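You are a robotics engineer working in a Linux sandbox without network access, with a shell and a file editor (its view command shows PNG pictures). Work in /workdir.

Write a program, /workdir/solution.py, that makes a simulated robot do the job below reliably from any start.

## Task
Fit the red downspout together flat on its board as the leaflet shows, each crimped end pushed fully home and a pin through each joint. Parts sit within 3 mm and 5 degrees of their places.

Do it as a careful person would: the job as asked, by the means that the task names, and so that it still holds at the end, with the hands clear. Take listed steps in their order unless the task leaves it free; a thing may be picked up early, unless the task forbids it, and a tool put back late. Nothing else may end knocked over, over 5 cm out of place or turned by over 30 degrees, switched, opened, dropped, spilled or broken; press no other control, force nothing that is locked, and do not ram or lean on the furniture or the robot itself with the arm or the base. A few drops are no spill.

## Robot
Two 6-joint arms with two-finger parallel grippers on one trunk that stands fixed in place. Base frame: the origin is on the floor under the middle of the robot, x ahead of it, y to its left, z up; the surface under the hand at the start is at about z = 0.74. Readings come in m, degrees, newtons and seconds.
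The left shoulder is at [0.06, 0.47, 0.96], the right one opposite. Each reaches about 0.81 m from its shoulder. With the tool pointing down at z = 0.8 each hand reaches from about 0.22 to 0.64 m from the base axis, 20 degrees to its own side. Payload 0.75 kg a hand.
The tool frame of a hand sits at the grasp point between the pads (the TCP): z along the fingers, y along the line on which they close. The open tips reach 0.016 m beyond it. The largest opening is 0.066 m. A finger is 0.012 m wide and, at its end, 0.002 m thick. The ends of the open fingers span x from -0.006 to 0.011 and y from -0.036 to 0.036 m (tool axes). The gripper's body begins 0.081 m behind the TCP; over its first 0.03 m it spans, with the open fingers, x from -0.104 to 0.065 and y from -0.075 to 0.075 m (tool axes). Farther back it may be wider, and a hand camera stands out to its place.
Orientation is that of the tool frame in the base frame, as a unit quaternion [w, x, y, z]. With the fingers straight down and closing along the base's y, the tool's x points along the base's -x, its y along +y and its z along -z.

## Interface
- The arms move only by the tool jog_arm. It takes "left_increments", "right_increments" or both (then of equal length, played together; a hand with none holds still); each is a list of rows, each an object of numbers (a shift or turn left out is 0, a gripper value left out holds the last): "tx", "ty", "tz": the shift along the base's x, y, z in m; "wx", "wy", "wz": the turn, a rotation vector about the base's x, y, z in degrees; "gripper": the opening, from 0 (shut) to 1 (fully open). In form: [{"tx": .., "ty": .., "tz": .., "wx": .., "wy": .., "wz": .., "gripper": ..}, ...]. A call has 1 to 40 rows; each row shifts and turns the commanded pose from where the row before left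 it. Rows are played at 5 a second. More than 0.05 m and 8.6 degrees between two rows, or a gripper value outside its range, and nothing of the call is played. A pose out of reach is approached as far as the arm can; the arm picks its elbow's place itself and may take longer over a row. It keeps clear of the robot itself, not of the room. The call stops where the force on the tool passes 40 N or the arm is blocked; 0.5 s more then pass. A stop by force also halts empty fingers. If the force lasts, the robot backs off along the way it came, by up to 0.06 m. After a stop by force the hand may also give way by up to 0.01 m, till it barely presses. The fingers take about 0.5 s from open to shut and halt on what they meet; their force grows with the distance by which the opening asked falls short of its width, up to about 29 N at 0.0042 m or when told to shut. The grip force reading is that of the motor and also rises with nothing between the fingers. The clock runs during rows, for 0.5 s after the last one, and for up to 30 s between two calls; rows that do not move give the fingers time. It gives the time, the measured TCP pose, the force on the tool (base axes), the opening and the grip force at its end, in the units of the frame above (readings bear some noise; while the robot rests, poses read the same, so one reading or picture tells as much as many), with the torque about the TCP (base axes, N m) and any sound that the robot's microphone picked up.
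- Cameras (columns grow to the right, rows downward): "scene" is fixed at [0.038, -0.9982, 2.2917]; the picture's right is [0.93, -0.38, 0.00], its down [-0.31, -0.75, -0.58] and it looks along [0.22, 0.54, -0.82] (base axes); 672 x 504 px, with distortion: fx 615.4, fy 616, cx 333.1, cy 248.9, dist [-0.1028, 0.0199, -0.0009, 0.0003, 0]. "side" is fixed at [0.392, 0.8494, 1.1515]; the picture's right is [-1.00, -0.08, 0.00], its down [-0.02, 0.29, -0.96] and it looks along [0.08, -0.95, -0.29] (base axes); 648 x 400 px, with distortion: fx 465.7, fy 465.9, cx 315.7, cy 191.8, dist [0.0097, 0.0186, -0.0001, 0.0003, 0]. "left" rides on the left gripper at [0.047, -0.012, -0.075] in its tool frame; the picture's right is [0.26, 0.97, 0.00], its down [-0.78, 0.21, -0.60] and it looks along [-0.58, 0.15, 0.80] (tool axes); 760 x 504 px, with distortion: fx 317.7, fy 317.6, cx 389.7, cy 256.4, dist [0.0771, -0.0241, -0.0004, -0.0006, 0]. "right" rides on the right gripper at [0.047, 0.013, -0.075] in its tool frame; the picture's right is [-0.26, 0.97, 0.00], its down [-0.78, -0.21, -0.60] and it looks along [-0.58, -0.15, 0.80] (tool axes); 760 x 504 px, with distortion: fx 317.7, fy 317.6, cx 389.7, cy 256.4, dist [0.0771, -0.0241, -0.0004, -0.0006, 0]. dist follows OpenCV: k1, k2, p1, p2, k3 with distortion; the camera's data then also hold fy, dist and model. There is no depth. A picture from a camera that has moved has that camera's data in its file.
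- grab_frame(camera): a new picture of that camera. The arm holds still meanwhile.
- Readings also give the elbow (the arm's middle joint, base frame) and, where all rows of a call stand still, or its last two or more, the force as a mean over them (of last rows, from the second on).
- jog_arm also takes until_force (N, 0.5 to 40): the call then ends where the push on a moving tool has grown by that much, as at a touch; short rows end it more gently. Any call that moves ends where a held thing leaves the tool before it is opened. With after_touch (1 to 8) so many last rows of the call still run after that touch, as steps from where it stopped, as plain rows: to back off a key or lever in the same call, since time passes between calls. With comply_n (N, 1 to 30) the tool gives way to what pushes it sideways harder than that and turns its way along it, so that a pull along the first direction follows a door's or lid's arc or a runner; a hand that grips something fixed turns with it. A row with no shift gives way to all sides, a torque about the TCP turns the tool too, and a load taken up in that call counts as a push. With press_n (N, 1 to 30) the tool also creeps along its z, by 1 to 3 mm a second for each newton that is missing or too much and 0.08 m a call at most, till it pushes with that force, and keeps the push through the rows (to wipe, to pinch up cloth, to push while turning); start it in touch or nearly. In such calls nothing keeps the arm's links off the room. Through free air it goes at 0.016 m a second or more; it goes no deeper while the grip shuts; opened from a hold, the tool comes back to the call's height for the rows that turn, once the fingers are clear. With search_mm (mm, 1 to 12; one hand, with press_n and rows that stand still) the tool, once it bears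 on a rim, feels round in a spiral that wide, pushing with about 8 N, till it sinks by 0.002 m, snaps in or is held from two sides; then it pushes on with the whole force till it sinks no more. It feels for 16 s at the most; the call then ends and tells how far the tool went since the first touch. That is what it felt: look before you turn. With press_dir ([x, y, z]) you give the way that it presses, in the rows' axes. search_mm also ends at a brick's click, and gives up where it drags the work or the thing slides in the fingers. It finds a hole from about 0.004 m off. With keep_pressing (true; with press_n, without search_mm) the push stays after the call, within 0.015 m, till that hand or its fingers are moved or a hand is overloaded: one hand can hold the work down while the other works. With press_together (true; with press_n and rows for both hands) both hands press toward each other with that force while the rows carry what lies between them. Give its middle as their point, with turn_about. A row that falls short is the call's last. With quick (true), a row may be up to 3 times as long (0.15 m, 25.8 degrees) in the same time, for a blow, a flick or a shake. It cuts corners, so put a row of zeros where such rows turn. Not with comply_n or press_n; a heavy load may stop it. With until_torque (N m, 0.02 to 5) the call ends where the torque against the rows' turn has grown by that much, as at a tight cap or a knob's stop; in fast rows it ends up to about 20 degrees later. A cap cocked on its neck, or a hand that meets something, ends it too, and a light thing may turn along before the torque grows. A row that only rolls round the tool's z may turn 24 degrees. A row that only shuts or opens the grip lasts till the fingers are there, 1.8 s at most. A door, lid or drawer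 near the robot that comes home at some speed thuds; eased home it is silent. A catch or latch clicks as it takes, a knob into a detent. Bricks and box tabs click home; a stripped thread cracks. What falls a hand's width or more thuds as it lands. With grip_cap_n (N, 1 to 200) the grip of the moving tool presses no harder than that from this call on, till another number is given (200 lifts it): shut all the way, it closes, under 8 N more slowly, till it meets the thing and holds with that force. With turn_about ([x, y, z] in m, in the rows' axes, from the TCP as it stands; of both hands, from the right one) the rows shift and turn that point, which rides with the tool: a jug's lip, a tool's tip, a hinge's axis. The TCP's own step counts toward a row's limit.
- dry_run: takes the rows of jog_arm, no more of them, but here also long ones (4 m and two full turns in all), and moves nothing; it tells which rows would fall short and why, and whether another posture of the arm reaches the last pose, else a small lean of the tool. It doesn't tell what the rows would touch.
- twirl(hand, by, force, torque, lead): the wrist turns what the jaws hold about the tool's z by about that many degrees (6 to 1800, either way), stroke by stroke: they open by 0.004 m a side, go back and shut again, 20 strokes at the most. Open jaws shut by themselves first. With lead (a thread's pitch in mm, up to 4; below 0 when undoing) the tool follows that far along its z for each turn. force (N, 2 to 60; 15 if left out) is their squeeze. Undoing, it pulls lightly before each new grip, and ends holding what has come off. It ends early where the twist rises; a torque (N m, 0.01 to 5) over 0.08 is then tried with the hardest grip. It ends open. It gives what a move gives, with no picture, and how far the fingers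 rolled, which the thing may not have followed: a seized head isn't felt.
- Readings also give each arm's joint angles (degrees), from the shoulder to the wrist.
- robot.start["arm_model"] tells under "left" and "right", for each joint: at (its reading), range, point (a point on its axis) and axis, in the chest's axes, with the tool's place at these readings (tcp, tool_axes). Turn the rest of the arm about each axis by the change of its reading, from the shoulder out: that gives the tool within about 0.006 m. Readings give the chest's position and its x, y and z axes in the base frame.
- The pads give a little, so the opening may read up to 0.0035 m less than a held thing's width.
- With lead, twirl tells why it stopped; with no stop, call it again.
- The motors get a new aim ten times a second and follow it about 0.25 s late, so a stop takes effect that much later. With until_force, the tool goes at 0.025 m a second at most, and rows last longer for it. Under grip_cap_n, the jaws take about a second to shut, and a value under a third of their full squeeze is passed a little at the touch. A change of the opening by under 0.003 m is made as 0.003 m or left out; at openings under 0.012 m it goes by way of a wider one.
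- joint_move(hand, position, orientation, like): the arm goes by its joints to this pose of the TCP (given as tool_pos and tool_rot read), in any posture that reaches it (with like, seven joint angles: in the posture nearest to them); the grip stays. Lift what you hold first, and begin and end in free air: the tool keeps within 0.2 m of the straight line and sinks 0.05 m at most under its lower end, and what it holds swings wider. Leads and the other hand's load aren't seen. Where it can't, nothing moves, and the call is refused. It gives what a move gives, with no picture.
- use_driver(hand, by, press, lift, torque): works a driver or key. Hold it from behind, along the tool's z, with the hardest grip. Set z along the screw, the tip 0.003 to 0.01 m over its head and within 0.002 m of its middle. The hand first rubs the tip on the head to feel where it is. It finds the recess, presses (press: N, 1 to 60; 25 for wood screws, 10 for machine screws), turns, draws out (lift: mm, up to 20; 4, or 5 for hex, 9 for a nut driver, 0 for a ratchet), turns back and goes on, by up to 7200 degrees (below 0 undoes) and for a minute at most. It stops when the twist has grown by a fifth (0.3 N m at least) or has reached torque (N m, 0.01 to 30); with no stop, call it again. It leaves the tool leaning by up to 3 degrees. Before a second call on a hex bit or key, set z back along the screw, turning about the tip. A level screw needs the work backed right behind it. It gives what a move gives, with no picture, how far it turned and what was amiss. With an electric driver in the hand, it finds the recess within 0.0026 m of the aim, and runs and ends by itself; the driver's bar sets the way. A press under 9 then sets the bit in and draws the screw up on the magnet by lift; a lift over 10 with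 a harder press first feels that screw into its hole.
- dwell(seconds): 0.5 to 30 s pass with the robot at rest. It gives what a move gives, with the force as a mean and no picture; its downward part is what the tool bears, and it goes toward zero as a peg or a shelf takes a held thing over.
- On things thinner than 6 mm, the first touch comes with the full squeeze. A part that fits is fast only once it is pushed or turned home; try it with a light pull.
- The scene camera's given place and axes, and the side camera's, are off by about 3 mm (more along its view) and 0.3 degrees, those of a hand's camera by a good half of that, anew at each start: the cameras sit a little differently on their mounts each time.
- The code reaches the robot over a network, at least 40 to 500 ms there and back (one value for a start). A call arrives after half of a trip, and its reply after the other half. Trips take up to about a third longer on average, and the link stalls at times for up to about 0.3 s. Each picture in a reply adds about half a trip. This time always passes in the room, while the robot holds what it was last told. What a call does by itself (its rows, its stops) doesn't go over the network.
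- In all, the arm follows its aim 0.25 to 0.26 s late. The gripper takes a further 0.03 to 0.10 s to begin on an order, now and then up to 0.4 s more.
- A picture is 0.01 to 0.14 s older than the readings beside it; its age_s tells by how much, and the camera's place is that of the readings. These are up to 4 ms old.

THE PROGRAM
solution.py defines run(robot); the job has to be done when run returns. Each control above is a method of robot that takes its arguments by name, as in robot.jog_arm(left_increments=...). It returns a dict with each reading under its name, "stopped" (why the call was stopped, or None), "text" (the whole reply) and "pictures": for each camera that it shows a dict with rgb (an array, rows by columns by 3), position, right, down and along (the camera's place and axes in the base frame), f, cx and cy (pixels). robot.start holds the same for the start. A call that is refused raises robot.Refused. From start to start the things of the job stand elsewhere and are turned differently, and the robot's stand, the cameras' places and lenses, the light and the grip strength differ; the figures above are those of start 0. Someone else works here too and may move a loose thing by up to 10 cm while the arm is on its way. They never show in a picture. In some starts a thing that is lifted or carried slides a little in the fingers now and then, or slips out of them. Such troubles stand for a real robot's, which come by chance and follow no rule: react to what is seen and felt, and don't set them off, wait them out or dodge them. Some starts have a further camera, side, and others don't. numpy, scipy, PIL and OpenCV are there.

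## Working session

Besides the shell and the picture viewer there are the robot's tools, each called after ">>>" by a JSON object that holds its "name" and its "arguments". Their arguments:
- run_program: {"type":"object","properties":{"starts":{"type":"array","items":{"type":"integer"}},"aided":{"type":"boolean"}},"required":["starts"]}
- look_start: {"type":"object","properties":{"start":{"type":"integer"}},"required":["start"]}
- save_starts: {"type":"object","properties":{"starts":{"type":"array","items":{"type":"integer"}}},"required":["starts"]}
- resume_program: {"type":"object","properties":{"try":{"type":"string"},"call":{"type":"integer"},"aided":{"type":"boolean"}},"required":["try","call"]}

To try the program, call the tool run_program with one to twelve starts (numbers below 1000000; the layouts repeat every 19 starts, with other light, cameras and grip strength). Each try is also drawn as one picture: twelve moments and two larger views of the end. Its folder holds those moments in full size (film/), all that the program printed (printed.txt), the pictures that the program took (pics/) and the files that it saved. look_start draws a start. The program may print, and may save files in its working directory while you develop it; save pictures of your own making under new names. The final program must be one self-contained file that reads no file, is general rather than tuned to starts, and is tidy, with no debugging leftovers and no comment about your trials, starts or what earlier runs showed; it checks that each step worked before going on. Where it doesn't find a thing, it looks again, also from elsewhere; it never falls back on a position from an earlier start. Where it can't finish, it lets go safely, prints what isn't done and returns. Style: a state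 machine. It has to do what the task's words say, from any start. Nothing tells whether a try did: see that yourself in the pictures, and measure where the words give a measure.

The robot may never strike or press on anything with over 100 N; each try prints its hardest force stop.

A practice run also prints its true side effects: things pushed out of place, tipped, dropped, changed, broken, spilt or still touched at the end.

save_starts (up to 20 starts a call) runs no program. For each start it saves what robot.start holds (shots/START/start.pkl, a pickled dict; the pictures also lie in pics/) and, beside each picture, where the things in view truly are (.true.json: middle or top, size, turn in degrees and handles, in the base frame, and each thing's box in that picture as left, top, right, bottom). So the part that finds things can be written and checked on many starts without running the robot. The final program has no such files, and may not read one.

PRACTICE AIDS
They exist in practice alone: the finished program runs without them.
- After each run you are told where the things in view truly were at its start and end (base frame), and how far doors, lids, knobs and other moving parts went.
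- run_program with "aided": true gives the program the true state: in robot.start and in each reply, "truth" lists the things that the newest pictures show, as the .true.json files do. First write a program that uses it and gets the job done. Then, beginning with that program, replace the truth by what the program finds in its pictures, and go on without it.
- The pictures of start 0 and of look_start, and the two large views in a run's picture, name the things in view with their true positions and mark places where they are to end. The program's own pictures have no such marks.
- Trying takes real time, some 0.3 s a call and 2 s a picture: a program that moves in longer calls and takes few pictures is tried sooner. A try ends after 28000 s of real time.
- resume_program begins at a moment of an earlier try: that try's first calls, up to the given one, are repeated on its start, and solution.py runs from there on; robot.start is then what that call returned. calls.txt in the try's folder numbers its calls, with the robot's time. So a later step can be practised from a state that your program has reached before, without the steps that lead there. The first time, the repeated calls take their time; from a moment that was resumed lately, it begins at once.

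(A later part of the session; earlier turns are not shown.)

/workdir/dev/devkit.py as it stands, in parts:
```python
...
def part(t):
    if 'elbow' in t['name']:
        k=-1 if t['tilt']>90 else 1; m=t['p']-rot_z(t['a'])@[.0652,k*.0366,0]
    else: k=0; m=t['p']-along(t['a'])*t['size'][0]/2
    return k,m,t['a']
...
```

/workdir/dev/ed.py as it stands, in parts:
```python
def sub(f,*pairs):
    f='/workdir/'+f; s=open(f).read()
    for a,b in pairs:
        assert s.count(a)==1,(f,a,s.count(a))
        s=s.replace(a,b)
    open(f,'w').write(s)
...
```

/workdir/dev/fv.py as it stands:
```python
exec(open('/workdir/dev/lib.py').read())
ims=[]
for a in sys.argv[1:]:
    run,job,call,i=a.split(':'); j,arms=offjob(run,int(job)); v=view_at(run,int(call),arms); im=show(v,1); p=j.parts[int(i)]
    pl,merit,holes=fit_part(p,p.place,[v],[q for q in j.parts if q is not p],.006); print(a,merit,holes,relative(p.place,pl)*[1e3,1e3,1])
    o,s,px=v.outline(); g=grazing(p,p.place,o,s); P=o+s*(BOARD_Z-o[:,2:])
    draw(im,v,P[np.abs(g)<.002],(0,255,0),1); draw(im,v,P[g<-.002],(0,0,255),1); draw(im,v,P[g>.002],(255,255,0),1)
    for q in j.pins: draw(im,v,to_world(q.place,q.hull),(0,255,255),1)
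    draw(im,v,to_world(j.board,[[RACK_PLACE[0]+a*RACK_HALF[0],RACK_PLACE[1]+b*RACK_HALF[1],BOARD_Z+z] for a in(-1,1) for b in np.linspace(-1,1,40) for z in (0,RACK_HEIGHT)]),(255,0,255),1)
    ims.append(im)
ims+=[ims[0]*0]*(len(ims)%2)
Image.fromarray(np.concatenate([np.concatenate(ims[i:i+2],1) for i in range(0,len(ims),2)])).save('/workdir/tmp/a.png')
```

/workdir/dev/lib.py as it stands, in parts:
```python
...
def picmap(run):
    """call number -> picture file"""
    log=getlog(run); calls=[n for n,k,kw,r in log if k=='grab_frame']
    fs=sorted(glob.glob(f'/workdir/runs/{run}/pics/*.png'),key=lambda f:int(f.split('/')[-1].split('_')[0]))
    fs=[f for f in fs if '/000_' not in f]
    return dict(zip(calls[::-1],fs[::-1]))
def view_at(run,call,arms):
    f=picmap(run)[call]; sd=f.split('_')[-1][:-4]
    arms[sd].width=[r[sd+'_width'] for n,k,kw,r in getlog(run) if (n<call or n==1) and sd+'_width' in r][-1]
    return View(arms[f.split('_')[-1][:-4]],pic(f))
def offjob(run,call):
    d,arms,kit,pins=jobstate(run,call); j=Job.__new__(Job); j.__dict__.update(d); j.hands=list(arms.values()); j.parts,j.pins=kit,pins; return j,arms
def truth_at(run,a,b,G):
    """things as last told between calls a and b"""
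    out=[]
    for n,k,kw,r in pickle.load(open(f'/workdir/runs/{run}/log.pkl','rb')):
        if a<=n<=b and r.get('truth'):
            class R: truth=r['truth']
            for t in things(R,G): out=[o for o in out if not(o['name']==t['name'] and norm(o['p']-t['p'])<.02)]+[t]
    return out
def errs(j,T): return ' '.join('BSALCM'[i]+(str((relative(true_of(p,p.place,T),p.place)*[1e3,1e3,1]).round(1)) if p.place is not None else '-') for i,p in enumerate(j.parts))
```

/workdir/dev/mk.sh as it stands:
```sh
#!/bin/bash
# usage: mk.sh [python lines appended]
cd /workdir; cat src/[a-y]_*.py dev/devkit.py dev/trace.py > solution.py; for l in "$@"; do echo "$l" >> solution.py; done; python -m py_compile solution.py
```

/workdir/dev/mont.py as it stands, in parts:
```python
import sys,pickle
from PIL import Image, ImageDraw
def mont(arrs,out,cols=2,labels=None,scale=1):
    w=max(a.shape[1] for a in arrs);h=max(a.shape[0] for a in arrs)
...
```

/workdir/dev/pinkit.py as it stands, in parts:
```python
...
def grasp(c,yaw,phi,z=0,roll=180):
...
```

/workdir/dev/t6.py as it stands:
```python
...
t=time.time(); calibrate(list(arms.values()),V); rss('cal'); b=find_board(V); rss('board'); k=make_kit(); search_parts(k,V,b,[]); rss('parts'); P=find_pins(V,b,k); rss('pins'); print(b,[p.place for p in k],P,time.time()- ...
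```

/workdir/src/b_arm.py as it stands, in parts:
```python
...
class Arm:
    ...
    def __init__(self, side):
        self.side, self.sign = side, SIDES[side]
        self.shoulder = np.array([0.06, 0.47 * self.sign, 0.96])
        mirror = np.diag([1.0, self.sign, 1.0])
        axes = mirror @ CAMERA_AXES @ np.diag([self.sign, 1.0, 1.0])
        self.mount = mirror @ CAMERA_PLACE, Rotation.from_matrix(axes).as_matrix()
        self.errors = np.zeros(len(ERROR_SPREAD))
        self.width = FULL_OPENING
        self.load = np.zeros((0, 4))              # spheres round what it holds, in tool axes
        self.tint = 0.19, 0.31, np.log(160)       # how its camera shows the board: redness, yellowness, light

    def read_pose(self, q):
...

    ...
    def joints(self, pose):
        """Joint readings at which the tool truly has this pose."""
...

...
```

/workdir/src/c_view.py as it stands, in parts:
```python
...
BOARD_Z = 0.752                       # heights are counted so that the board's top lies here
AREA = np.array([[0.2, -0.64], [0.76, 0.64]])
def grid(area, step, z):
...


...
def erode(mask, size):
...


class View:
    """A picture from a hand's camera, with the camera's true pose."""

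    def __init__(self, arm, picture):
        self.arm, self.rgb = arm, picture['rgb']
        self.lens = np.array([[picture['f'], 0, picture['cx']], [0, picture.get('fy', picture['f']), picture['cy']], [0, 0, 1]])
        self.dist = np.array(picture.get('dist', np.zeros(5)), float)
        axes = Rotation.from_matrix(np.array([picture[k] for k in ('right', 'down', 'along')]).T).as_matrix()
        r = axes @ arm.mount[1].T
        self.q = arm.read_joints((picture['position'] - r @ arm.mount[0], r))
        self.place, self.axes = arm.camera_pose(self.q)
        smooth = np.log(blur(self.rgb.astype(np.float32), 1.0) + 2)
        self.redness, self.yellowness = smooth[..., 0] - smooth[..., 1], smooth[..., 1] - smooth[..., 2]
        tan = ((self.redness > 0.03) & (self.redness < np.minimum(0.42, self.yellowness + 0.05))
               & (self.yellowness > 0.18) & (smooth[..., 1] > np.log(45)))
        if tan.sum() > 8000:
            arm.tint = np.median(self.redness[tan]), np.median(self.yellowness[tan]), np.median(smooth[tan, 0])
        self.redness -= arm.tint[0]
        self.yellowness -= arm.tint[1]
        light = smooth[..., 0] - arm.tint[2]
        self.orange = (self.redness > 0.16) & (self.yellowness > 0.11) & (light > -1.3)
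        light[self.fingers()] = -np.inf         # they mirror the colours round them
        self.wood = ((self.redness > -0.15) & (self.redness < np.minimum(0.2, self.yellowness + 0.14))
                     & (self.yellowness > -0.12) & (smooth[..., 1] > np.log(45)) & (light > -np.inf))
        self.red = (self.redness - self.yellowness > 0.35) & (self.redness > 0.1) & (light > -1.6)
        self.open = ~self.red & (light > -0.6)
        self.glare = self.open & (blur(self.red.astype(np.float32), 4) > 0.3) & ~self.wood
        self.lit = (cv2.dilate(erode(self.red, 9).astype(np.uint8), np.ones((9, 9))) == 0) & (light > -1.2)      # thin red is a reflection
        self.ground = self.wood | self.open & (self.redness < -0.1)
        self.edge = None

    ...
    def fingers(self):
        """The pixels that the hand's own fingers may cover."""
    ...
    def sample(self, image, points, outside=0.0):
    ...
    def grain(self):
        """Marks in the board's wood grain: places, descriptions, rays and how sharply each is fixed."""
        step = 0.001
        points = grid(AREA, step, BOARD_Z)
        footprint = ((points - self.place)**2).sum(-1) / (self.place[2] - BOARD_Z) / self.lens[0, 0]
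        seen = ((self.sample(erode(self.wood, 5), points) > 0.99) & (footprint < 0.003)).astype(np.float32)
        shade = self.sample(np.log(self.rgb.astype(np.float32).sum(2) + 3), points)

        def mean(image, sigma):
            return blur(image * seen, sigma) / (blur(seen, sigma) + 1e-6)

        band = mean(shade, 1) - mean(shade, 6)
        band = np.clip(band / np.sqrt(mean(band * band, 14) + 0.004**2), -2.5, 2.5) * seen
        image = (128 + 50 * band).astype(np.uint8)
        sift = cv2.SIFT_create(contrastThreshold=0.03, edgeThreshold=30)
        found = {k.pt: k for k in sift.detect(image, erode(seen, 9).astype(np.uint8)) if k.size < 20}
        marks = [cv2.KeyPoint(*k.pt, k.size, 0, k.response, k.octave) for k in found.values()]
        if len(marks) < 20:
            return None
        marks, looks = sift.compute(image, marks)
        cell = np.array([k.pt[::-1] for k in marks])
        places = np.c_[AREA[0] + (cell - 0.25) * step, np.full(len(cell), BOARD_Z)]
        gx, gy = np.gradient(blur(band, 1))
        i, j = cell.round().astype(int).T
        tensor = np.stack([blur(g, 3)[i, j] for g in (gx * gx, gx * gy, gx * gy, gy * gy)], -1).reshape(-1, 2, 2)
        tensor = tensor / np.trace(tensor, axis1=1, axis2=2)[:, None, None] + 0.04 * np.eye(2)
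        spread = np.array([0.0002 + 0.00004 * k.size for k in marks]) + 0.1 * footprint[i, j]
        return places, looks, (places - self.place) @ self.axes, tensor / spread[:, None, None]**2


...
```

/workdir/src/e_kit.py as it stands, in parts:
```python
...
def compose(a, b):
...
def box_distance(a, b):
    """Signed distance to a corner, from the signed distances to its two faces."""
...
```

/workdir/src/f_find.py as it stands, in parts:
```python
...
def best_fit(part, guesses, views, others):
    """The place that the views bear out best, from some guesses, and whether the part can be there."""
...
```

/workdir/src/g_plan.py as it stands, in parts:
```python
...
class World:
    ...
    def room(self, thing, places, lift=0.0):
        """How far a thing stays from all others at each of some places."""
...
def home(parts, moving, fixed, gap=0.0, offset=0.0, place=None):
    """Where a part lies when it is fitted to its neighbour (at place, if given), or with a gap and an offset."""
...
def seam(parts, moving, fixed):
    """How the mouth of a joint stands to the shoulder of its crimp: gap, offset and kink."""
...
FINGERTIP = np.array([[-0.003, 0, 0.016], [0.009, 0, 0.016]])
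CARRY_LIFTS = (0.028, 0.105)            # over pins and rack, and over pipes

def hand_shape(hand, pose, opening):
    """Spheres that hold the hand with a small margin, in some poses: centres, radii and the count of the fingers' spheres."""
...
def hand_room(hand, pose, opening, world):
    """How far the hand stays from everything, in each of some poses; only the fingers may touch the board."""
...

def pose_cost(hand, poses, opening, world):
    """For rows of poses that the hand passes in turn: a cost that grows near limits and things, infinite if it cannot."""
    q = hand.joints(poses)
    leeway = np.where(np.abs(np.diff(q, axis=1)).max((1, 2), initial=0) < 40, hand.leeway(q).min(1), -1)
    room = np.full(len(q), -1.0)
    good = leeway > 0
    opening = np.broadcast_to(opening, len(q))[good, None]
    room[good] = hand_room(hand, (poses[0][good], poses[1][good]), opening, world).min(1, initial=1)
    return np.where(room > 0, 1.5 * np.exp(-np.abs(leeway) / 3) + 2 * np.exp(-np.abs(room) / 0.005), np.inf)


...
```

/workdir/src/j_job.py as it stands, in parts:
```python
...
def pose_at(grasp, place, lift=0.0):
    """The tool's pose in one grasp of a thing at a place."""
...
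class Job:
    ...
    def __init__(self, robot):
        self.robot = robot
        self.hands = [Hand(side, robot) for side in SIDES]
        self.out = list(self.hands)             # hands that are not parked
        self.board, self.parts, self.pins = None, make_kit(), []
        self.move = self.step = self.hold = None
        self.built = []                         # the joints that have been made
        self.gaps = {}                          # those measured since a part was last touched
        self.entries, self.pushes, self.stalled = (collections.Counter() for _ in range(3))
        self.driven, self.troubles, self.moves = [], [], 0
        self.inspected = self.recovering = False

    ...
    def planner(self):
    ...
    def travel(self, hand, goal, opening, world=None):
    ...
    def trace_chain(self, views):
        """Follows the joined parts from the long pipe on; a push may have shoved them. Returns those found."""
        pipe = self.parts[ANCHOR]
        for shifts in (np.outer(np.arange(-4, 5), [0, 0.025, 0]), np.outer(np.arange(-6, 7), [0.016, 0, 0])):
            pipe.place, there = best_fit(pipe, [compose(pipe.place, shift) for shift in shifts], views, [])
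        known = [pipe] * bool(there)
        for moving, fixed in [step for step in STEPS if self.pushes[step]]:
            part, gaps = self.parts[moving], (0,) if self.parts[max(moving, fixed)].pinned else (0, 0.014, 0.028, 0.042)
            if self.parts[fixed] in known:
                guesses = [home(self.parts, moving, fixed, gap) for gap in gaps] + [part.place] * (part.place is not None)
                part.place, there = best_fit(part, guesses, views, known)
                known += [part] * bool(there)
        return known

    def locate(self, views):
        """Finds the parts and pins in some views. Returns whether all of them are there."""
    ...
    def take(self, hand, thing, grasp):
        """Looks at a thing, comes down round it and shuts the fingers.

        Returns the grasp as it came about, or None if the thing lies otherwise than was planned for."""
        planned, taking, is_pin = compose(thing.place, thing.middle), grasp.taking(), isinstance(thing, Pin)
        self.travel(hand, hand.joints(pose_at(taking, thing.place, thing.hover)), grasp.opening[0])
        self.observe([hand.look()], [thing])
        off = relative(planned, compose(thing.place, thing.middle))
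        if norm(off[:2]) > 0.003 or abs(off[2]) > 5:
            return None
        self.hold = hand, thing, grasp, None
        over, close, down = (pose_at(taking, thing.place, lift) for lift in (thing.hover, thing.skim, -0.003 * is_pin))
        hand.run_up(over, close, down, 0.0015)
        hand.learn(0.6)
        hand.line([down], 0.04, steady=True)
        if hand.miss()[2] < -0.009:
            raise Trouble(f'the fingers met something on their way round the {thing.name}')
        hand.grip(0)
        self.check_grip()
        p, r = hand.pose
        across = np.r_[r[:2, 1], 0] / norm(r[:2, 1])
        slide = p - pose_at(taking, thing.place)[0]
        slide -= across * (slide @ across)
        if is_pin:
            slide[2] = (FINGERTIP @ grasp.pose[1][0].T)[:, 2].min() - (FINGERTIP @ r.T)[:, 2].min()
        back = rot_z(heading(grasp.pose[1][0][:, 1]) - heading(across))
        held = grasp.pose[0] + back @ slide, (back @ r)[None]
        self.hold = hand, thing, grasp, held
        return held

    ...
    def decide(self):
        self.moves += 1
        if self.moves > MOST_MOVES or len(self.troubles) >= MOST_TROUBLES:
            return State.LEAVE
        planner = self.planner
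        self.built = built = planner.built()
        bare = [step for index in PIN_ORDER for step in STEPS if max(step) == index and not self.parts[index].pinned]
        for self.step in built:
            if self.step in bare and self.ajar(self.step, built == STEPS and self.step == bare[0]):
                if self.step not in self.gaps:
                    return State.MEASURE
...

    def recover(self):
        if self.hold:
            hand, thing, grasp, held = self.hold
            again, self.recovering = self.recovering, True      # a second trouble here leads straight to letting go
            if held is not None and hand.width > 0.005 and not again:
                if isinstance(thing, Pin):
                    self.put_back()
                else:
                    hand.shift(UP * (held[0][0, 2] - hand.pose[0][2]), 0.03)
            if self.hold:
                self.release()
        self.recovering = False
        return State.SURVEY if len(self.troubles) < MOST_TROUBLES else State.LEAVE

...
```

```bash
cd /workdir; cp -r src tmp/src_035; cat > tmp/e.py <<'EOF'
import sys; sys.path.insert(0,'/workdir/dev')
from ed import *
sub('src/c_view.py',
("""        self.redness, self.yellowness = smooth[..., 0] - smooth[..., 1], smooth[..., 1] - smooth[..., 2]
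        tan = ((self.redness > 0.03) & (self.redness < np.minimum(0.42, self.yellowness + 0.05))
               & (self.yellowness > 0.18) & (smooth[..., 1] > np.log(45)))
        if tan.sum() > 8000:
            arm.tint = np.median(self.redness[tan]), np.median(self.yellowness[tan]), np.median(smooth[tan, 0])
        self.redness -= arm.tint[0]
        self.yellowness -= arm.tint[1]
        light = smooth[..., 0] - arm.tint[2]
        self.orange = (self.redness > 0.16) & (self.yellowness > 0.11) & (light > -1.3)
        light[self.fingers()] = -np.inf         # they mirror the colours round them
        self.wood = ((self.redness > -0.15) & (self.redness < np.minimum(0.2, self.yellowness + 0.14))
                     & (self.yellowness > -0.12) & (smooth[..., 1] > np.log(45)) & (light > -np.inf))
        self.red = (self.redness - self.yellowness > 0.35) & (self.redness > 0.1) & (light > -1.6)
""","""        redness, yellowness, bright = smooth[..., 0] - smooth[..., 1], smooth[..., 1] - smooth[..., 2], smooth[..., 1] > np.log(45)
        tan = (redness > 0.03) & (redness < np.minimum(0.42, yellowness + 0.05)) & (yellowness > 0.18) & bright
        if tan.sum() > 8000:
            arm.tint = np.median(redness[tan]), np.median(yellowness[tan]), np.median(smooth[tan, 0])
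        redness, yellowness, light = redness - arm.tint[0], yellowness - arm.tint[1], smooth[..., 0] - arm.tint[2]
        self.yellowness = yellowness.astype(np.float16)
        self.orange = (redness > 0.16) & (yellowness > 0.11) & (light > -1.3)
        light[self.fingers()] = -np.inf         # they mirror the colours round them
        self.wood = (redness > -0.15) & (redness < np.minimum(0.2, yellowness + 0.14)) & (yellowness > -0.12) & bright & (light > -np.inf)
        self.red = (redness - yellowness > 0.35) & (redness > 0.1) & (light > -1.6)
"""),
("""        self.lit = (cv2.dilate(erode(self.red, 9).astype(np.uint8), np.ones((9, 9))) == 0) & (light > -1.2)      # thin red is a reflection
        self.ground = self.wood | self.open & (self.redness < -0.1)
""","""        self.lit = ~dilate(erode(self.red, 9), 9) & (light > -1.2)                  # thin red is a reflection
        self.ground = self.wood | self.open & (redness < -0.1) & ~erode(dilate(self.red, 15), 15)       # thin grey is a glint
"""),
("""class View:
""","""def dilate(mask, size):
    return cv2.dilate(mask.astype(np.uint8), np.ones((size, size), np.uint8)) > 0


class View:
"""),
("""        step = 0.001
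        points = grid(AREA, step, BOARD_Z)
        footprint = ((points - self.place)**2).sum(-1) / (self.place[2] - BOARD_Z) / self.lens[0, 0]
        seen = ((self.sample(erode(self.wood, 5), points) > 0.99) & (footprint < 0.003)).astype(np.float32)
""","""        step, area, wood = 0.001, AREA, erode(self.wood, 5)
        for spacing in (8 * step, step):
            points = grid(area, spacing, BOARD_Z)
            footprint = ((points - self.place)**2).sum(-1) / (self.place[2] - BOARD_Z) / self.lens[0, 0]
            seen = (self.sample(wood, points) > 0.99) & (footprint < 0.003)
            if not seen.any():
                return None
            area = points[seen][:, :2].min(0) - 0.016, points[seen][:, :2].max(0) + 0.016
        seen = seen.astype(np.float32)
"""),
("places = np.c_[AREA[0] + (cell - 0.25) * step,","places = np.c_[points[0, 0, :2] + (cell - 0.25) * step,"))
sub('src/b_arm.py',
("""        self.tint =""","""        self.shunned = []                         # joint angles at which a grasp has failed
        self.tint ="""))
sub('src/g_plan.py',
("""    room[good] = hand_room(hand, (poses[0][good], poses[1][good]), opening, world).min(1, initial=1)
    return np.where(room > 0, 1.5 * np.exp(-np.abs(leeway) / 3) + 2 * np.exp(-np.abs(room) / 0.005), np.inf)
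""","""    room[good] = np.minimum(hand_room(hand, (poses[0][good], poses[1][good]), opening, world),
                            platform_room(hand, q[good], opening)).min(1, initial=1)
    failures = sum((np.abs(q - failed).max(2) < 6).any(1) for failed in hand.shunned)
    return np.where(room > 0, 1.5 * np.exp(-np.abs(leeway) / 3) + 2 * np.exp(-np.abs(room) / 0.005) + 3 * failures, np.inf)
"""),
("""def pose_cost(""","""def platform_room(hand, q, opening):
    \"\"\"How far the hand stays from the robot's own platform, as the robot reckons it.\"\"\"
    points, radii, _ = hand_shape(hand, hand.read_pose(q), opening)
    return (box_distance(points[..., 0] - PLATFORM_FRONT, points[..., 2] - PLATFORM_TOP) - radii).min(-1)


def pose_cost("""),
("""CARRY_LIFTS =""","""PLATFORM_FRONT, PLATFORM_TOP = 0.18, 0.825
CARRY_LIFTS ="""))
sub('src/j_job.py',
("""            part, gaps = self.parts[moving], (0,) if self.parts[max(moving, fixed)].pinned else (0, 0.014, 0.028, 0.042)
            if self.parts[fixed] in known:
                guesses = [home(self.parts, moving, fixed, gap) for gap in gaps] + [part.place] * (part.place is not None)
                part.place, there = best_fit(part, guesses, views, known)
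                known += [part] * bool(there)
""","""            part, mouth = self.parts[moving], self.parts[max(moving, fixed)]
            if self.parts[fixed] not in known:
                continue
            gaps = range(4) if mouth not in self.driven else range(-4, 5) if mouth is pipe else [0]
            guesses = [home(self.parts, moving, fixed, gap * 0.014) for gap in gaps] + [part.place] * (part.place is not None)
            part.place, there = best_fit(part, guesses, views, known)
            known += [part] * bool(there)
            if there and mouth in self.driven and not mouth.bend:       # a pinned pipe shows neither its hole nor its ends
                mouth.place = compose(mouth.place, [-seam(self.parts, moving, fixed)[0], 0, 0])
"""),
("self.move = self.step = self.hold = None","self.move = self.step = self.attempt = self.hold = None"),
("""        self.travel(hand, hand.joints(pose_at(taking, thing.place, thing.hover)), grasp.opening[0])
""","""        self.attempt = hand, hand.joints(pose_at(taking, thing.place))
        self.travel(hand, hand.joints(pose_at(taking, thing.place, thing.hover)), grasp.opening[0])
"""),
("""        self.moves += 1
""","""        self.moves, self.attempt = self.moves + 1, None
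"""),
("""    def recover(self):
        if self.hold:
""","""    def recover(self):
        if self.attempt:
            (hand, q), self.attempt = self.attempt, None
            hand.shunned.append(q)
        if self.hold:
"""))
EOF
python tmp/e.py; grep -n -B4 -A1 TROUBLE runs/035_start122/printed.txt | cut -c1-200; ls runs/035_start122/*.pkl | tr '\n' ' '; cat dev/t5.py dev/t6.py dev/sim.py
```

```text
5-     held 54 [2.3 0.  0.1] [ 0.5 -0.6 -0. ] 0.0118
6-     seen 62 p[1.1 0.2 0.1] moved[-0.7  2.2  0.1]
7-62 [386s] CARRY A left lean12 tw0 tilt0 w57/66 lift0.028 cost0.9 [  0.533   0.352 345.991]->[  0.563   0.149 345.649]
8-     seen 66 A[-2.1 66.  -0.9] moved[0. 0. 0.]
9:  !! TROUBLE 66 the second elbow is not where it was
10-66 [407s] RECOVER 
--
70-     seen 312 C[-1.3  0.3  0.4] moved[-0.9 -1.   1.1]
71-     held 316 [ 0.  -0.1  2.5] [-0.1  0.2  0. ] 0.0563
72-       slide 38.6/-3.0/-1/z0.0 33.6/-1.4/-0/z5.5 35.8/1.0/-0/z0.3 32.7/0.9/-0/z2.5 31.9/0.0/-0/z-0.7 30.4/-1.1/-0/z-2.1 33.6/-1.0/0/z1.6 31.4/-0.1/0/z0.8 28.6/-0.6/0/z1.5 27.8/0.3/0/z2.0 27.1/1.9/-
73-332 [1543s] MEASURE 
74:  !! TROUBLE 342 the hole in the long pipe is not where it should be
75-     seam C L [-3.6 -1.2  1.2] gap nan
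--
87-     seen 415 L[-0.3  0.6  0. ] moved[-0.  -0.   0.1] C[-0.6  0.4 -1.1] moved[ 0.1  0.  -0.1]
88-     seam C L [ 0.6  0.9 -3.1] gap 0.8
89-415 [1845s] CARRY M right lean0 tw0 tilt0 w57/66 lift0.028 cost0.1 [  0.412  -0.487 483.216]->[  0.538  -0.243 551.833]
90-     seen 417 M[-1.2 -0.7  0.3] moved[0. 0. 0.]
91:  !! TROUBLE 417 the medium pipe is not where it was
92-417 [1853s] RECOVER 
93-417 [1853s] SURVEY 
94-  located True B[0.1 0.8 0.7] S[ 0.5  0.3 -1.2] A[ 1.1 -0.4 -0.5] L[-0.1  0.8 -0. ] C[ 0.5  0.7 -0.6] M[-1.6 -0.6  0.2] p[-0.7 -0.3  0.1] p[0.5 0.3 0.1] p[ 0.7  0.1 -1.9] p[ 1.  -0.4 -0.9] p[-0.3  
95-464 [2010s] CARRY M right lean0 tw0 tilt0 w57/66 lift0.028 cost0.1 [  0.412  -0.487 483.101]->[  0.539  -0.245 552.355]
96-     seen 466 M[-1.6 -0.6  0.2] moved[0. 0. 0.]
97:  !! TROUBLE 466 the medium pipe is not where it was
98-466 [2029s] RECOVER 
99-466 [2029s] SURVEY 
100-  located True B[0.4 0.8 0.8] S[ 0.6  0.1 -1.2] A[ 1.  -0.6 -0.3] L[0.1 0.4 0.2] C[ 0.5  0.8 -0.5] M[-1.3 -0.7  0.2] p[-0.4  0.3  0.1] p[0.5 0.3 0.1] p[ 1.  -1.1  2.1] p[ 0.7  0.1 -1.9] p[-0.3  0.
101-513 [2189s] CARRY M right lean0 tw0 tilt0 w57/66 lift0.028 cost0.1 [  0.412  -0.487 483.165]->[  0.539  -0.245 552.399]
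102-     seen 515 M[-1.3 -0.7  0.2] moved[0. 0. 0.]
103:  !! TROUBLE 515 the medium pipe is not where it was
104-TRUE seams [ 2.   0.1 -3. ] [ 0.8  1.1 -3. ] [-0.2  1.1  0. ] [ 0.8  1.2 -2. ] [219.4 205.6 -70. ]
runs/035_start122/job113.pkl runs/035_start122/job132.pkl runs/035_start122/job158.pkl runs/035_start122/job175.pkl runs/035_start122/job194.pkl runs/035_start122/job215.pkl runs/035_start122/job240.pkl runs/035_start122/job260.pkl runs/035_start122/job289.pkl runs/035_start122/job309.pkl runs/035_start122/job389.pkl runs/035_start122/job395.pkl runs/035_start122/job415.pkl runs/035_start122/job464.pkl runs/035_start122/job48.pkl runs/035_start122/job513.pkl runs/035_start122/job62.pkl runs/035_start122/log.pkl exec(open('/workdir/dev/lib.py').read())
run='030_start112'; j,arms=offjob(run,48); V=[view_at(run,c,arms) for c in sorted(picmap(run)) if 3<c<=48 ]
print(len(V)); t=time.time(); print(find_board(V),j.board,time.time()-t); old=[p.place for p in j.parts]; op=[p.place for p in j.pins]
for p in j.parts: p.place=None
search_parts(j.parts,V,j.board,[]); print([p.place for p in j.parts],old,time.time()-t); print(find_pins(V,j.board,j.parts),op,time.time()-t)
import resource
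exec(open('/workdir/dev/lib.py').read()); rss('import')
run=sys.argv[1]; arms={s:Arm(s) for s in SIDES}
V=list(views_of(run,arms).values())[:22]; rss('views')
t=time.time(); calibrate(list(arms.values()),V); rss('cal'); b=find_board(V); rss('board'); k=make_kit(); search_parts(k,V,b,[]); rss('parts'); P=find_pins(V,b,k); rss('pins'); print(b,[p.place for p in k],P,time.time()-t)
exec(open('/workdir/dev/lib.py').read())
def load(n):
    T=json.load(open(glob.glob(f'/workdir/shots/{n}/pics/*scene.true.json')[0]))['things']
    class R: truth=T
    T=things(R,(0,np.zeros(3))); B=[t for t in T if 'board' in t['name']][0]; board=np.r_[B['p'][:2],B['a']+90]
    kit=make_kit(); P=true_places(T)
    for p in kit:
        c=[q for k,l,q in P if k==p.bend and (k or abs(l-p.length-CRIMP)<.01)]; p.place=max(c,key=lambda q:q[1]*(1 if p is kit[2] else -1))
    return board,kit,[Pin(q) for q in true_pins(T)]
def drawworld(board,kit,pins,move=None,k=600):
    im=np.full((int(.5*k),int(1.0*k),3),255,np.uint8); f=lambda P:(np.c_[.5-to_local(board,P)[:,1],.25-to_local(board,P)[:,0]]*k).astype(np.int32)
    for c,h in((np.zeros(2),BOARD_HALF),(RACK_PLACE[:2],RACK_HALF)): cv2.polylines(im,[f(to_world(board,[[c[0]+a*h[0],c[1]+b*h[1],0] for a,b in((1,1),(1,-1),(-1,-1),(-1,1))]))],True,(150,120,60))
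    def d(t,pl,col):
        if isinstance(t,Pin): cv2.polylines(im,[f(to_world(pl,[[-.016,0,0],[.026,0,0]]))],False,col); cv2.polylines(im,[f(to_world(pl,[[-.008,0,0],[.008,0,0]]))],False,col,6)
        else:
            a=t.points([-HALF_WIDTH],0);b=t.points([HALF_WIDTH],0); cv2.polylines(im,[f(to_world(pl,np.r_[a[:-2],t.points([0],0)[-1:],b[-3::-1]]))],True,col)
    for t in kit+pins: d(t,t.place,(200,0,0))
    if move:
        d(move.thing,move.places[-1],(0,150,0)); cv2.polylines(im,[f(np.array([compose(p,move.thing.middle) for p in move.places]))],False,(0,0,255))
    return im
def simulate(board,kit,pins,hands,ims=None):
    log=[]; worst=0
    for it in range(40):
        pl=Planner(hands,board,kit,pins); built=pl.built(); t0=time.time()
        if not built and not pl.joined(*STEPS[0]) and not pl.workable(kit[3].place): m=pl.lay_anchor()
        elif len(built)<5: m=pl.clear_pin() or pl.fit(*STEPS[len(built)])
        else:
            todo=[i for i in PIN_ORDER if not kit[i].pinned]
            if not todo: return True,log
            m=pl.pin(todo[0])
            if isinstance(m,tuple): kit[todo[0]].pinned=True; pins.remove(m[1]); log.append(f'PIN{m[0].side[0]}{int(m[2].lean[0])}'); continue
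        if ims is not None: ims.append(drawworld(board,kit,pins,m))
        if m is None: return False,log
        dt=time.time()-t0; g=m.grasp
        nm='p' if isinstance(m.thing,Pin) else 'BSALCM'[kit.index(m.thing)]
        log.append(f"{nm}{'>' if m.lift==0 else '^' if m.lift>.05 else '-'}{m.hand.side[0]}{int(g.lean[0])}"+(f't{int(g.twist[0])}' if g.twist[0] else '')+('T' if abs(g.pose[1][0,2,1])>.1 else '')+('E' if .03<g.width[0]<.05 else '')+f'({m.cost:.1f})'+(f'[{dt:.0f}s]' if dt>3 else ''))
        m.thing.place=m.places[-1]
    return False,log
if __name__=='__main__':
    hands=[Arm('left'),Arm('right')]
    for n in map(int,sys.argv[1:]) if len(sys.argv)>1 else range(19):
        ims=[]; t0=time.time(); ok,log=simulate(*load(n),hands,ims); print(n,ok,round(time.time()-t0),*log,flush=True)
    mont(ims,'/workdir/tmp/a.png',3,None,1)
```

```bash
cd /workdir; (python dev/sim.py > tmp/sim.txt 2>&1 &); python dev/fv.py 035_start122:415:417:5 035_start122:464:466:5; cp tmp/a.png tmp/b.png; python dev/t6.py 035_start122 | cut -c1-700; cat > tmp/t.py <<'EOF'
exec(open('/workdir/dev/lib.py').read())
j,arms=offjob('035_start126',669); m=j.planner.pin(5); print(m if isinstance(m,tuple) else (m.hand.side,m.thing.place,m.places[-1],m.cost))
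for run,job,a,b in(('035_start126',736,747,795),('035_start126',801,812,860)):
    j,arms=offjob(run,job); j.driven=[p for p in j.parts if p.pinned]; V=[view_at(run,c,arms) for c in sorted(picmap(run)) if a<c<=b]
    t=time.time(); print(j.locate(V),errs(j,truth_at(run,a,b,j.G)),[p.pinned for p in j.parts],time.time()-t)
EOF
python tmp/t.py
```

```text
035_start122:415:417:5 696.4545740938134 0 [-0.5707  0.0786 -0.0773]
035_start122:464:466:5 706.1592745418917 0 [-0.184   0.1126  0.0185]
import 89 89
views 940 211
cal 940 308
board 940 309
parts 940 310
pins 940 310
[ 0.508 -0.044  1.   ] [array([  0.3379,   0.2825, -17.5008]), array([  0.4849,  -0.2309, 103.7102]), array([  0.5331,   0.352 , 345.9829]), array([  0.6441,   0.0187, 270.6284]), array([  0.6503,  -0.3364, 270.9526]), array([  0.4117,  -0.4866, 483.2011])] [array([  0.435,  -0.037, 204.   ]), array([ 0.3944, -0.055 , 84.    ]), array([  0.5764,   0.003 , 276.    ]), array([  0.5397,   0.1324, 285.    ]), array([  0.5757,  -0.0916, 192.    ])] 46.56016731262207
('left', array([ 0.3071,  0.0986, 15.    ]), array([ 0.3091,  0.1222, 60.    ]), np.float64(0.043350380079753295))
True B[0.4 1.7 0.9] S[ 3.2 -0.4 -0.5] A[-0.2 -1.2  0. ] L[-0.4  2.  -0.9] C[ 0.1 -0.  -0.7] M[-0.4  0.4 -0.6] [False, True, True, True, True, False] 8.10036563873291
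True B[0.6 1.6 1.1] S[ 3.4 -0.6 -0.7] A[-0.  -1.3 -0.2] L[ 0.   1.1 -0.2] C[-0.8 -0.5  0.2] M[-0.4  0.2 -0.6] [False, True, True, True, True, False] 6.889023065567017
```

View /workdir/tmp/b.png

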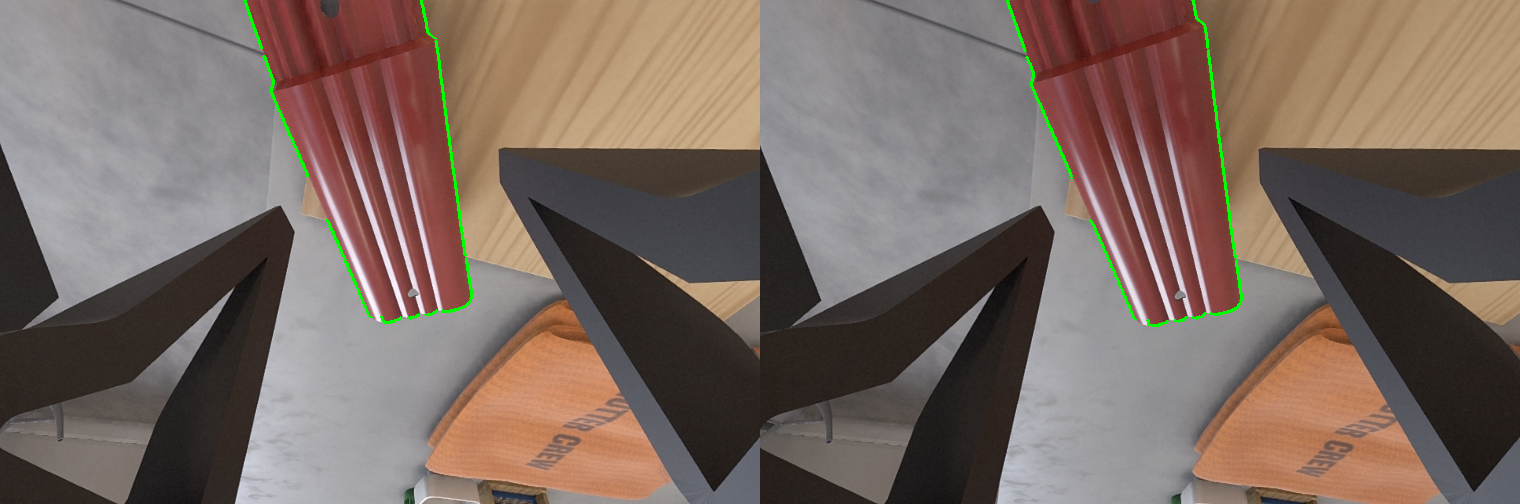

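```bash
cd /workdir; sleep 200; cat tmp/sim.txt | cut -c1-330
```

```text
0 True 19 p-l-25(0.4) p-r-12(1.2) S-r-25(0.5) p-r48T(2.4) p-l-12(0.3) A-l12(0.9) A>l25(5.0) S-r0(0.1) S-l45(1.9) S>l12(0.4) B-l0(0.5) B>l12(2.0) C-r0(0.5) C>r0(4.4) M-r12(0.4) M>r0(0.1) PINr35 PINr35 PINl35 PINr35 p-r12T(2.7) PINr35
1 True 22 p-l0(0.0) p-l0(0.0)[4s] A-l0(0.7) A>l0(4.5) S-r0(0.1) S-l35(1.1) S>l0(0.2) B-l0(0.5) B>l12(2.0) C-r0(0.5) C>r-35(2.9) M-r0(0.1) M>r0(0.1) PINr35 PINl35 PINl35 PINl42 p-l0(0.2) PINr35
2 True 18 p-l0(0.0) p-l0(0.1) p-l0(0.1) A-l0(0.7) A>l0(4.5) S-r25(0.7) S-l25(0.9) S>l0(0.2) B-l0(0.5) B>l12(2.0) C-r-12(0.7) C>r-25(4.8) M-r0(0.1) M>r0(0.1) PINl35 PINl35 PINl35 p-l0(0.0) PINl35 p-l-12(0.4) PINr35
3 True 15 p-l12(0.3) A-l12(0.9) A>l25(5.4) S-l0(0.2) S>l12(0.4) B-l0(0.5) B>l12(2.0) C-r0(0.5) C>r0(4.4) M-r0(0.1) M>r0(0.1) PINr35 p-r37E(1.5) PINl35 p-r-12(0.7) PINl35 p-r-12(0.4) PINr35 PINr35
4 True 18 p-r0(0.1) p-r25(0.4) S-l0(0.1) A-l0(0.7) A>l0(4.5) S-l0(0.1) S>l0(0.2) B-l0(0.5) B>l12(2.0) C-r0(0.5) C>r-25(2.6) M-r0(0.1) M>r0(0.1) PINr35 PINr35 PINl35 p-r0E(1.8) PINr35 p-l12(0.2) PINr35
5 True 14 p-l0(1.0) p-l-12(0.2) p-l25(0.6) A-l12(0.9) A>l25(5.0) S-r0(0.1) S-l53(1.5) S>l12(0.4) B-l0(0.5) B>l12(2.0) C-r0(0.5) C>r0(4.4) M-r0(0.1) M>r0(0.1) PINr35 PINl35 PINr30 p-l-12(1.2) PINl35 p-r25t-14T(4.1) PINr35
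6 True 20 p-l0(0.0)[3s] A-l0(0.7) A>l0(4.5) S-l-12(0.5) S>l0(0.2) B-l0(0.5) B>l12(2.0) C-r-12(0.7) C>r-25(4.8) M-r0(0.1) M>r0(0.1) PINl35 PINl35 p-l0(0.0) PINl35 p-l37E(2.4) PINl35 p^l-48T(6.9) PINr35
7 True 11 p-l-12E(5.1) p-r-12E(3.0) A-l0(0.7) A>l0(4.5) S-l0(0.3) S>l0(0.2) B-l0(0.5) B>l12(2.0) C-r0(0.5) C>r-25(2.6) M-r0(0.1) M>r0(0.1) PINr35 PINl30 PINr30 p-r0(0.5) PINr35 p-r0(0.0) PINr35
8 True 15 p-l0(0.3) A-l12(0.9) A>l25(5.0) S-r0(0.1) S-l45(1.6) S>l12(0.4) B-l0(0.5) B>l12(2.0) C-r0(0.5) C>r0(4.4) M-r0(0.1) M>r0(0.1) p-r12E(3.1) PINr35 PINl35 p-r0(0.1) PINl35 p-r-25T(3.8) PINr35 p-r37t8E(3.5) PINr35
9 True 15 p-l0T(1.7) p-l0(0.2) A-l0(0.7) A>l0(4.5) S-l0(0.1) S>l0(0.2) B-l0(0.5) B>l12(2.0) C-r0(0.5) C>r-25(2.6) M-r0(0.1) M>r0(0.1) PINr35 PINl35 PINr30 p-r-48(3.1) PINr35 p-l0(0.0) PINr35
10 True 19 p-l0(0.1) p-l0(0.0) A-l12(0.9) A>l25(5.0) S-l25(0.9) S>l12(0.4) B-l0(0.5) B>l12(2.0) C-r0(0.5) C>r0(4.4) M-r0(0.1) M>r0(0.1) PINr35 PINl35 PINr30 p-l-12(1.8) PINr35 p-r25E(1.5) PINr35
11 True 10 p-l0(0.1) A-l0(0.7) A>l25(3.0) S-l0(0.1) S>l0(0.2) B-l0(0.5) B>l12(2.0) C-r0(0.5) C>r-35(3.4) M-r0(0.1) M>r0(0.1) PINl35 PINl35 PINl35 p-l0(0.1) PINl35 p-r0(0.1) PINr35
12 True 20 p-l0(0.0) p-l0(0.0) p-l0(0.4) A-l0(0.7) A>l0(4.5) S-l-25(1.3) S>l0(0.2) B-l0(0.5) B>l12(2.0) C-r0(0.5) C>r-25(2.6) M-r0(0.1) M>r0(0.1) PINr35 PINl35 PINl35 p-r0T(1.5) PINr35 p-l37(3.2) PINr35
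13 True 20 p-l0(0.0) A-l0(0.7) A>l0(4.5) S-r0(0.1) S-l53(1.7) S>l0(0.2) B-l0(0.5) B>l12(2.0) C-r0(0.5) C>r-35(3.0) M-r0(0.1) M>r0(0.1) p-r0(0.0) PINr35 PINl35 PINl35 p-l-25(0.3) PINr35 p-l-12T(2.8) PINr35
14 True 10 p-l-25(0.5) p-l0(0.0) A-l0(0.8) A>l12(4.7) S-l-12(0.8) S>l0(0.2) B-l0(0.5) B>l12(2.0) C-r0(0.5) C>r0(4.4) M-r12(0.9) M>r0(0.1) PINr35 PINl35 p-r12(0.8) PINl35 p-r-25(0.6) PINl35 p-r0(0.6) PINr35
15 True 13 p-l0(0.1) p-l25(0.6) p-l-37T(2.2) A-l25(1.1) A>l35(5.1) S-r0(0.1) S-l53(2.1) S>l12(0.5) B-l0(0.5) B>l12(2.0) C-r0(0.5) C>r-35(3.3) M-r0(0.1) M>r0(0.1) PINr35 PINr35 PINl35 p-r0(0.3) PINl35 p-r0(0.6) PINr35
16 True 22 p-r25(0.5) p-l-12(0.3) p-l-12(0.4) p-l0E(2.7) A-l0(0.7) A>l25(2.8) S-l0(0.3) S>l0(0.2) B-l0(0.5) B>l12(2.0) C-r0(0.5) C>r-35(3.4) M-r0(0.1) M>r0(0.1) PINr35 PINl35 PINl35 PINl35 p-r-48t14(4.7) PINr35
```

```bash
cd /workdir; tail -2 tmp/sim.txt | cut -c1-330; bash dev/mk.sh "STOP_AT=5"
```

```text
15 True 13 p-l0(0.1) p-l25(0.6) p-l-37T(2.2) A-l25(1.1) A>l35(5.1) S-r0(0.1) S-l53(2.1) S>l12(0.5) B-l0(0.5) B>l12(2.0) C-r0(0.5) C>r-35(3.3) M-r0(0.1) M>r0(0.1) PINr35 PINr35 PINl35 p-r0(0.3) PINl35 p-r0(0.6) PINr35
16 True 22 p-r25(0.5) p-l-12(0.3) p-l-12(0.4) p-l0E(2.7) A-l0(0.7) A>l25(2.8) S-l0(0.3) S>l0(0.2) B-l0(0.5) B>l12(2.0) C-r0(0.5) C>r-35(3.4) M-r0(0.1) M>r0(0.1) PINr35 PINl35 PINl35 PINl35 p-r-48t14(4.7) PINr35
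```

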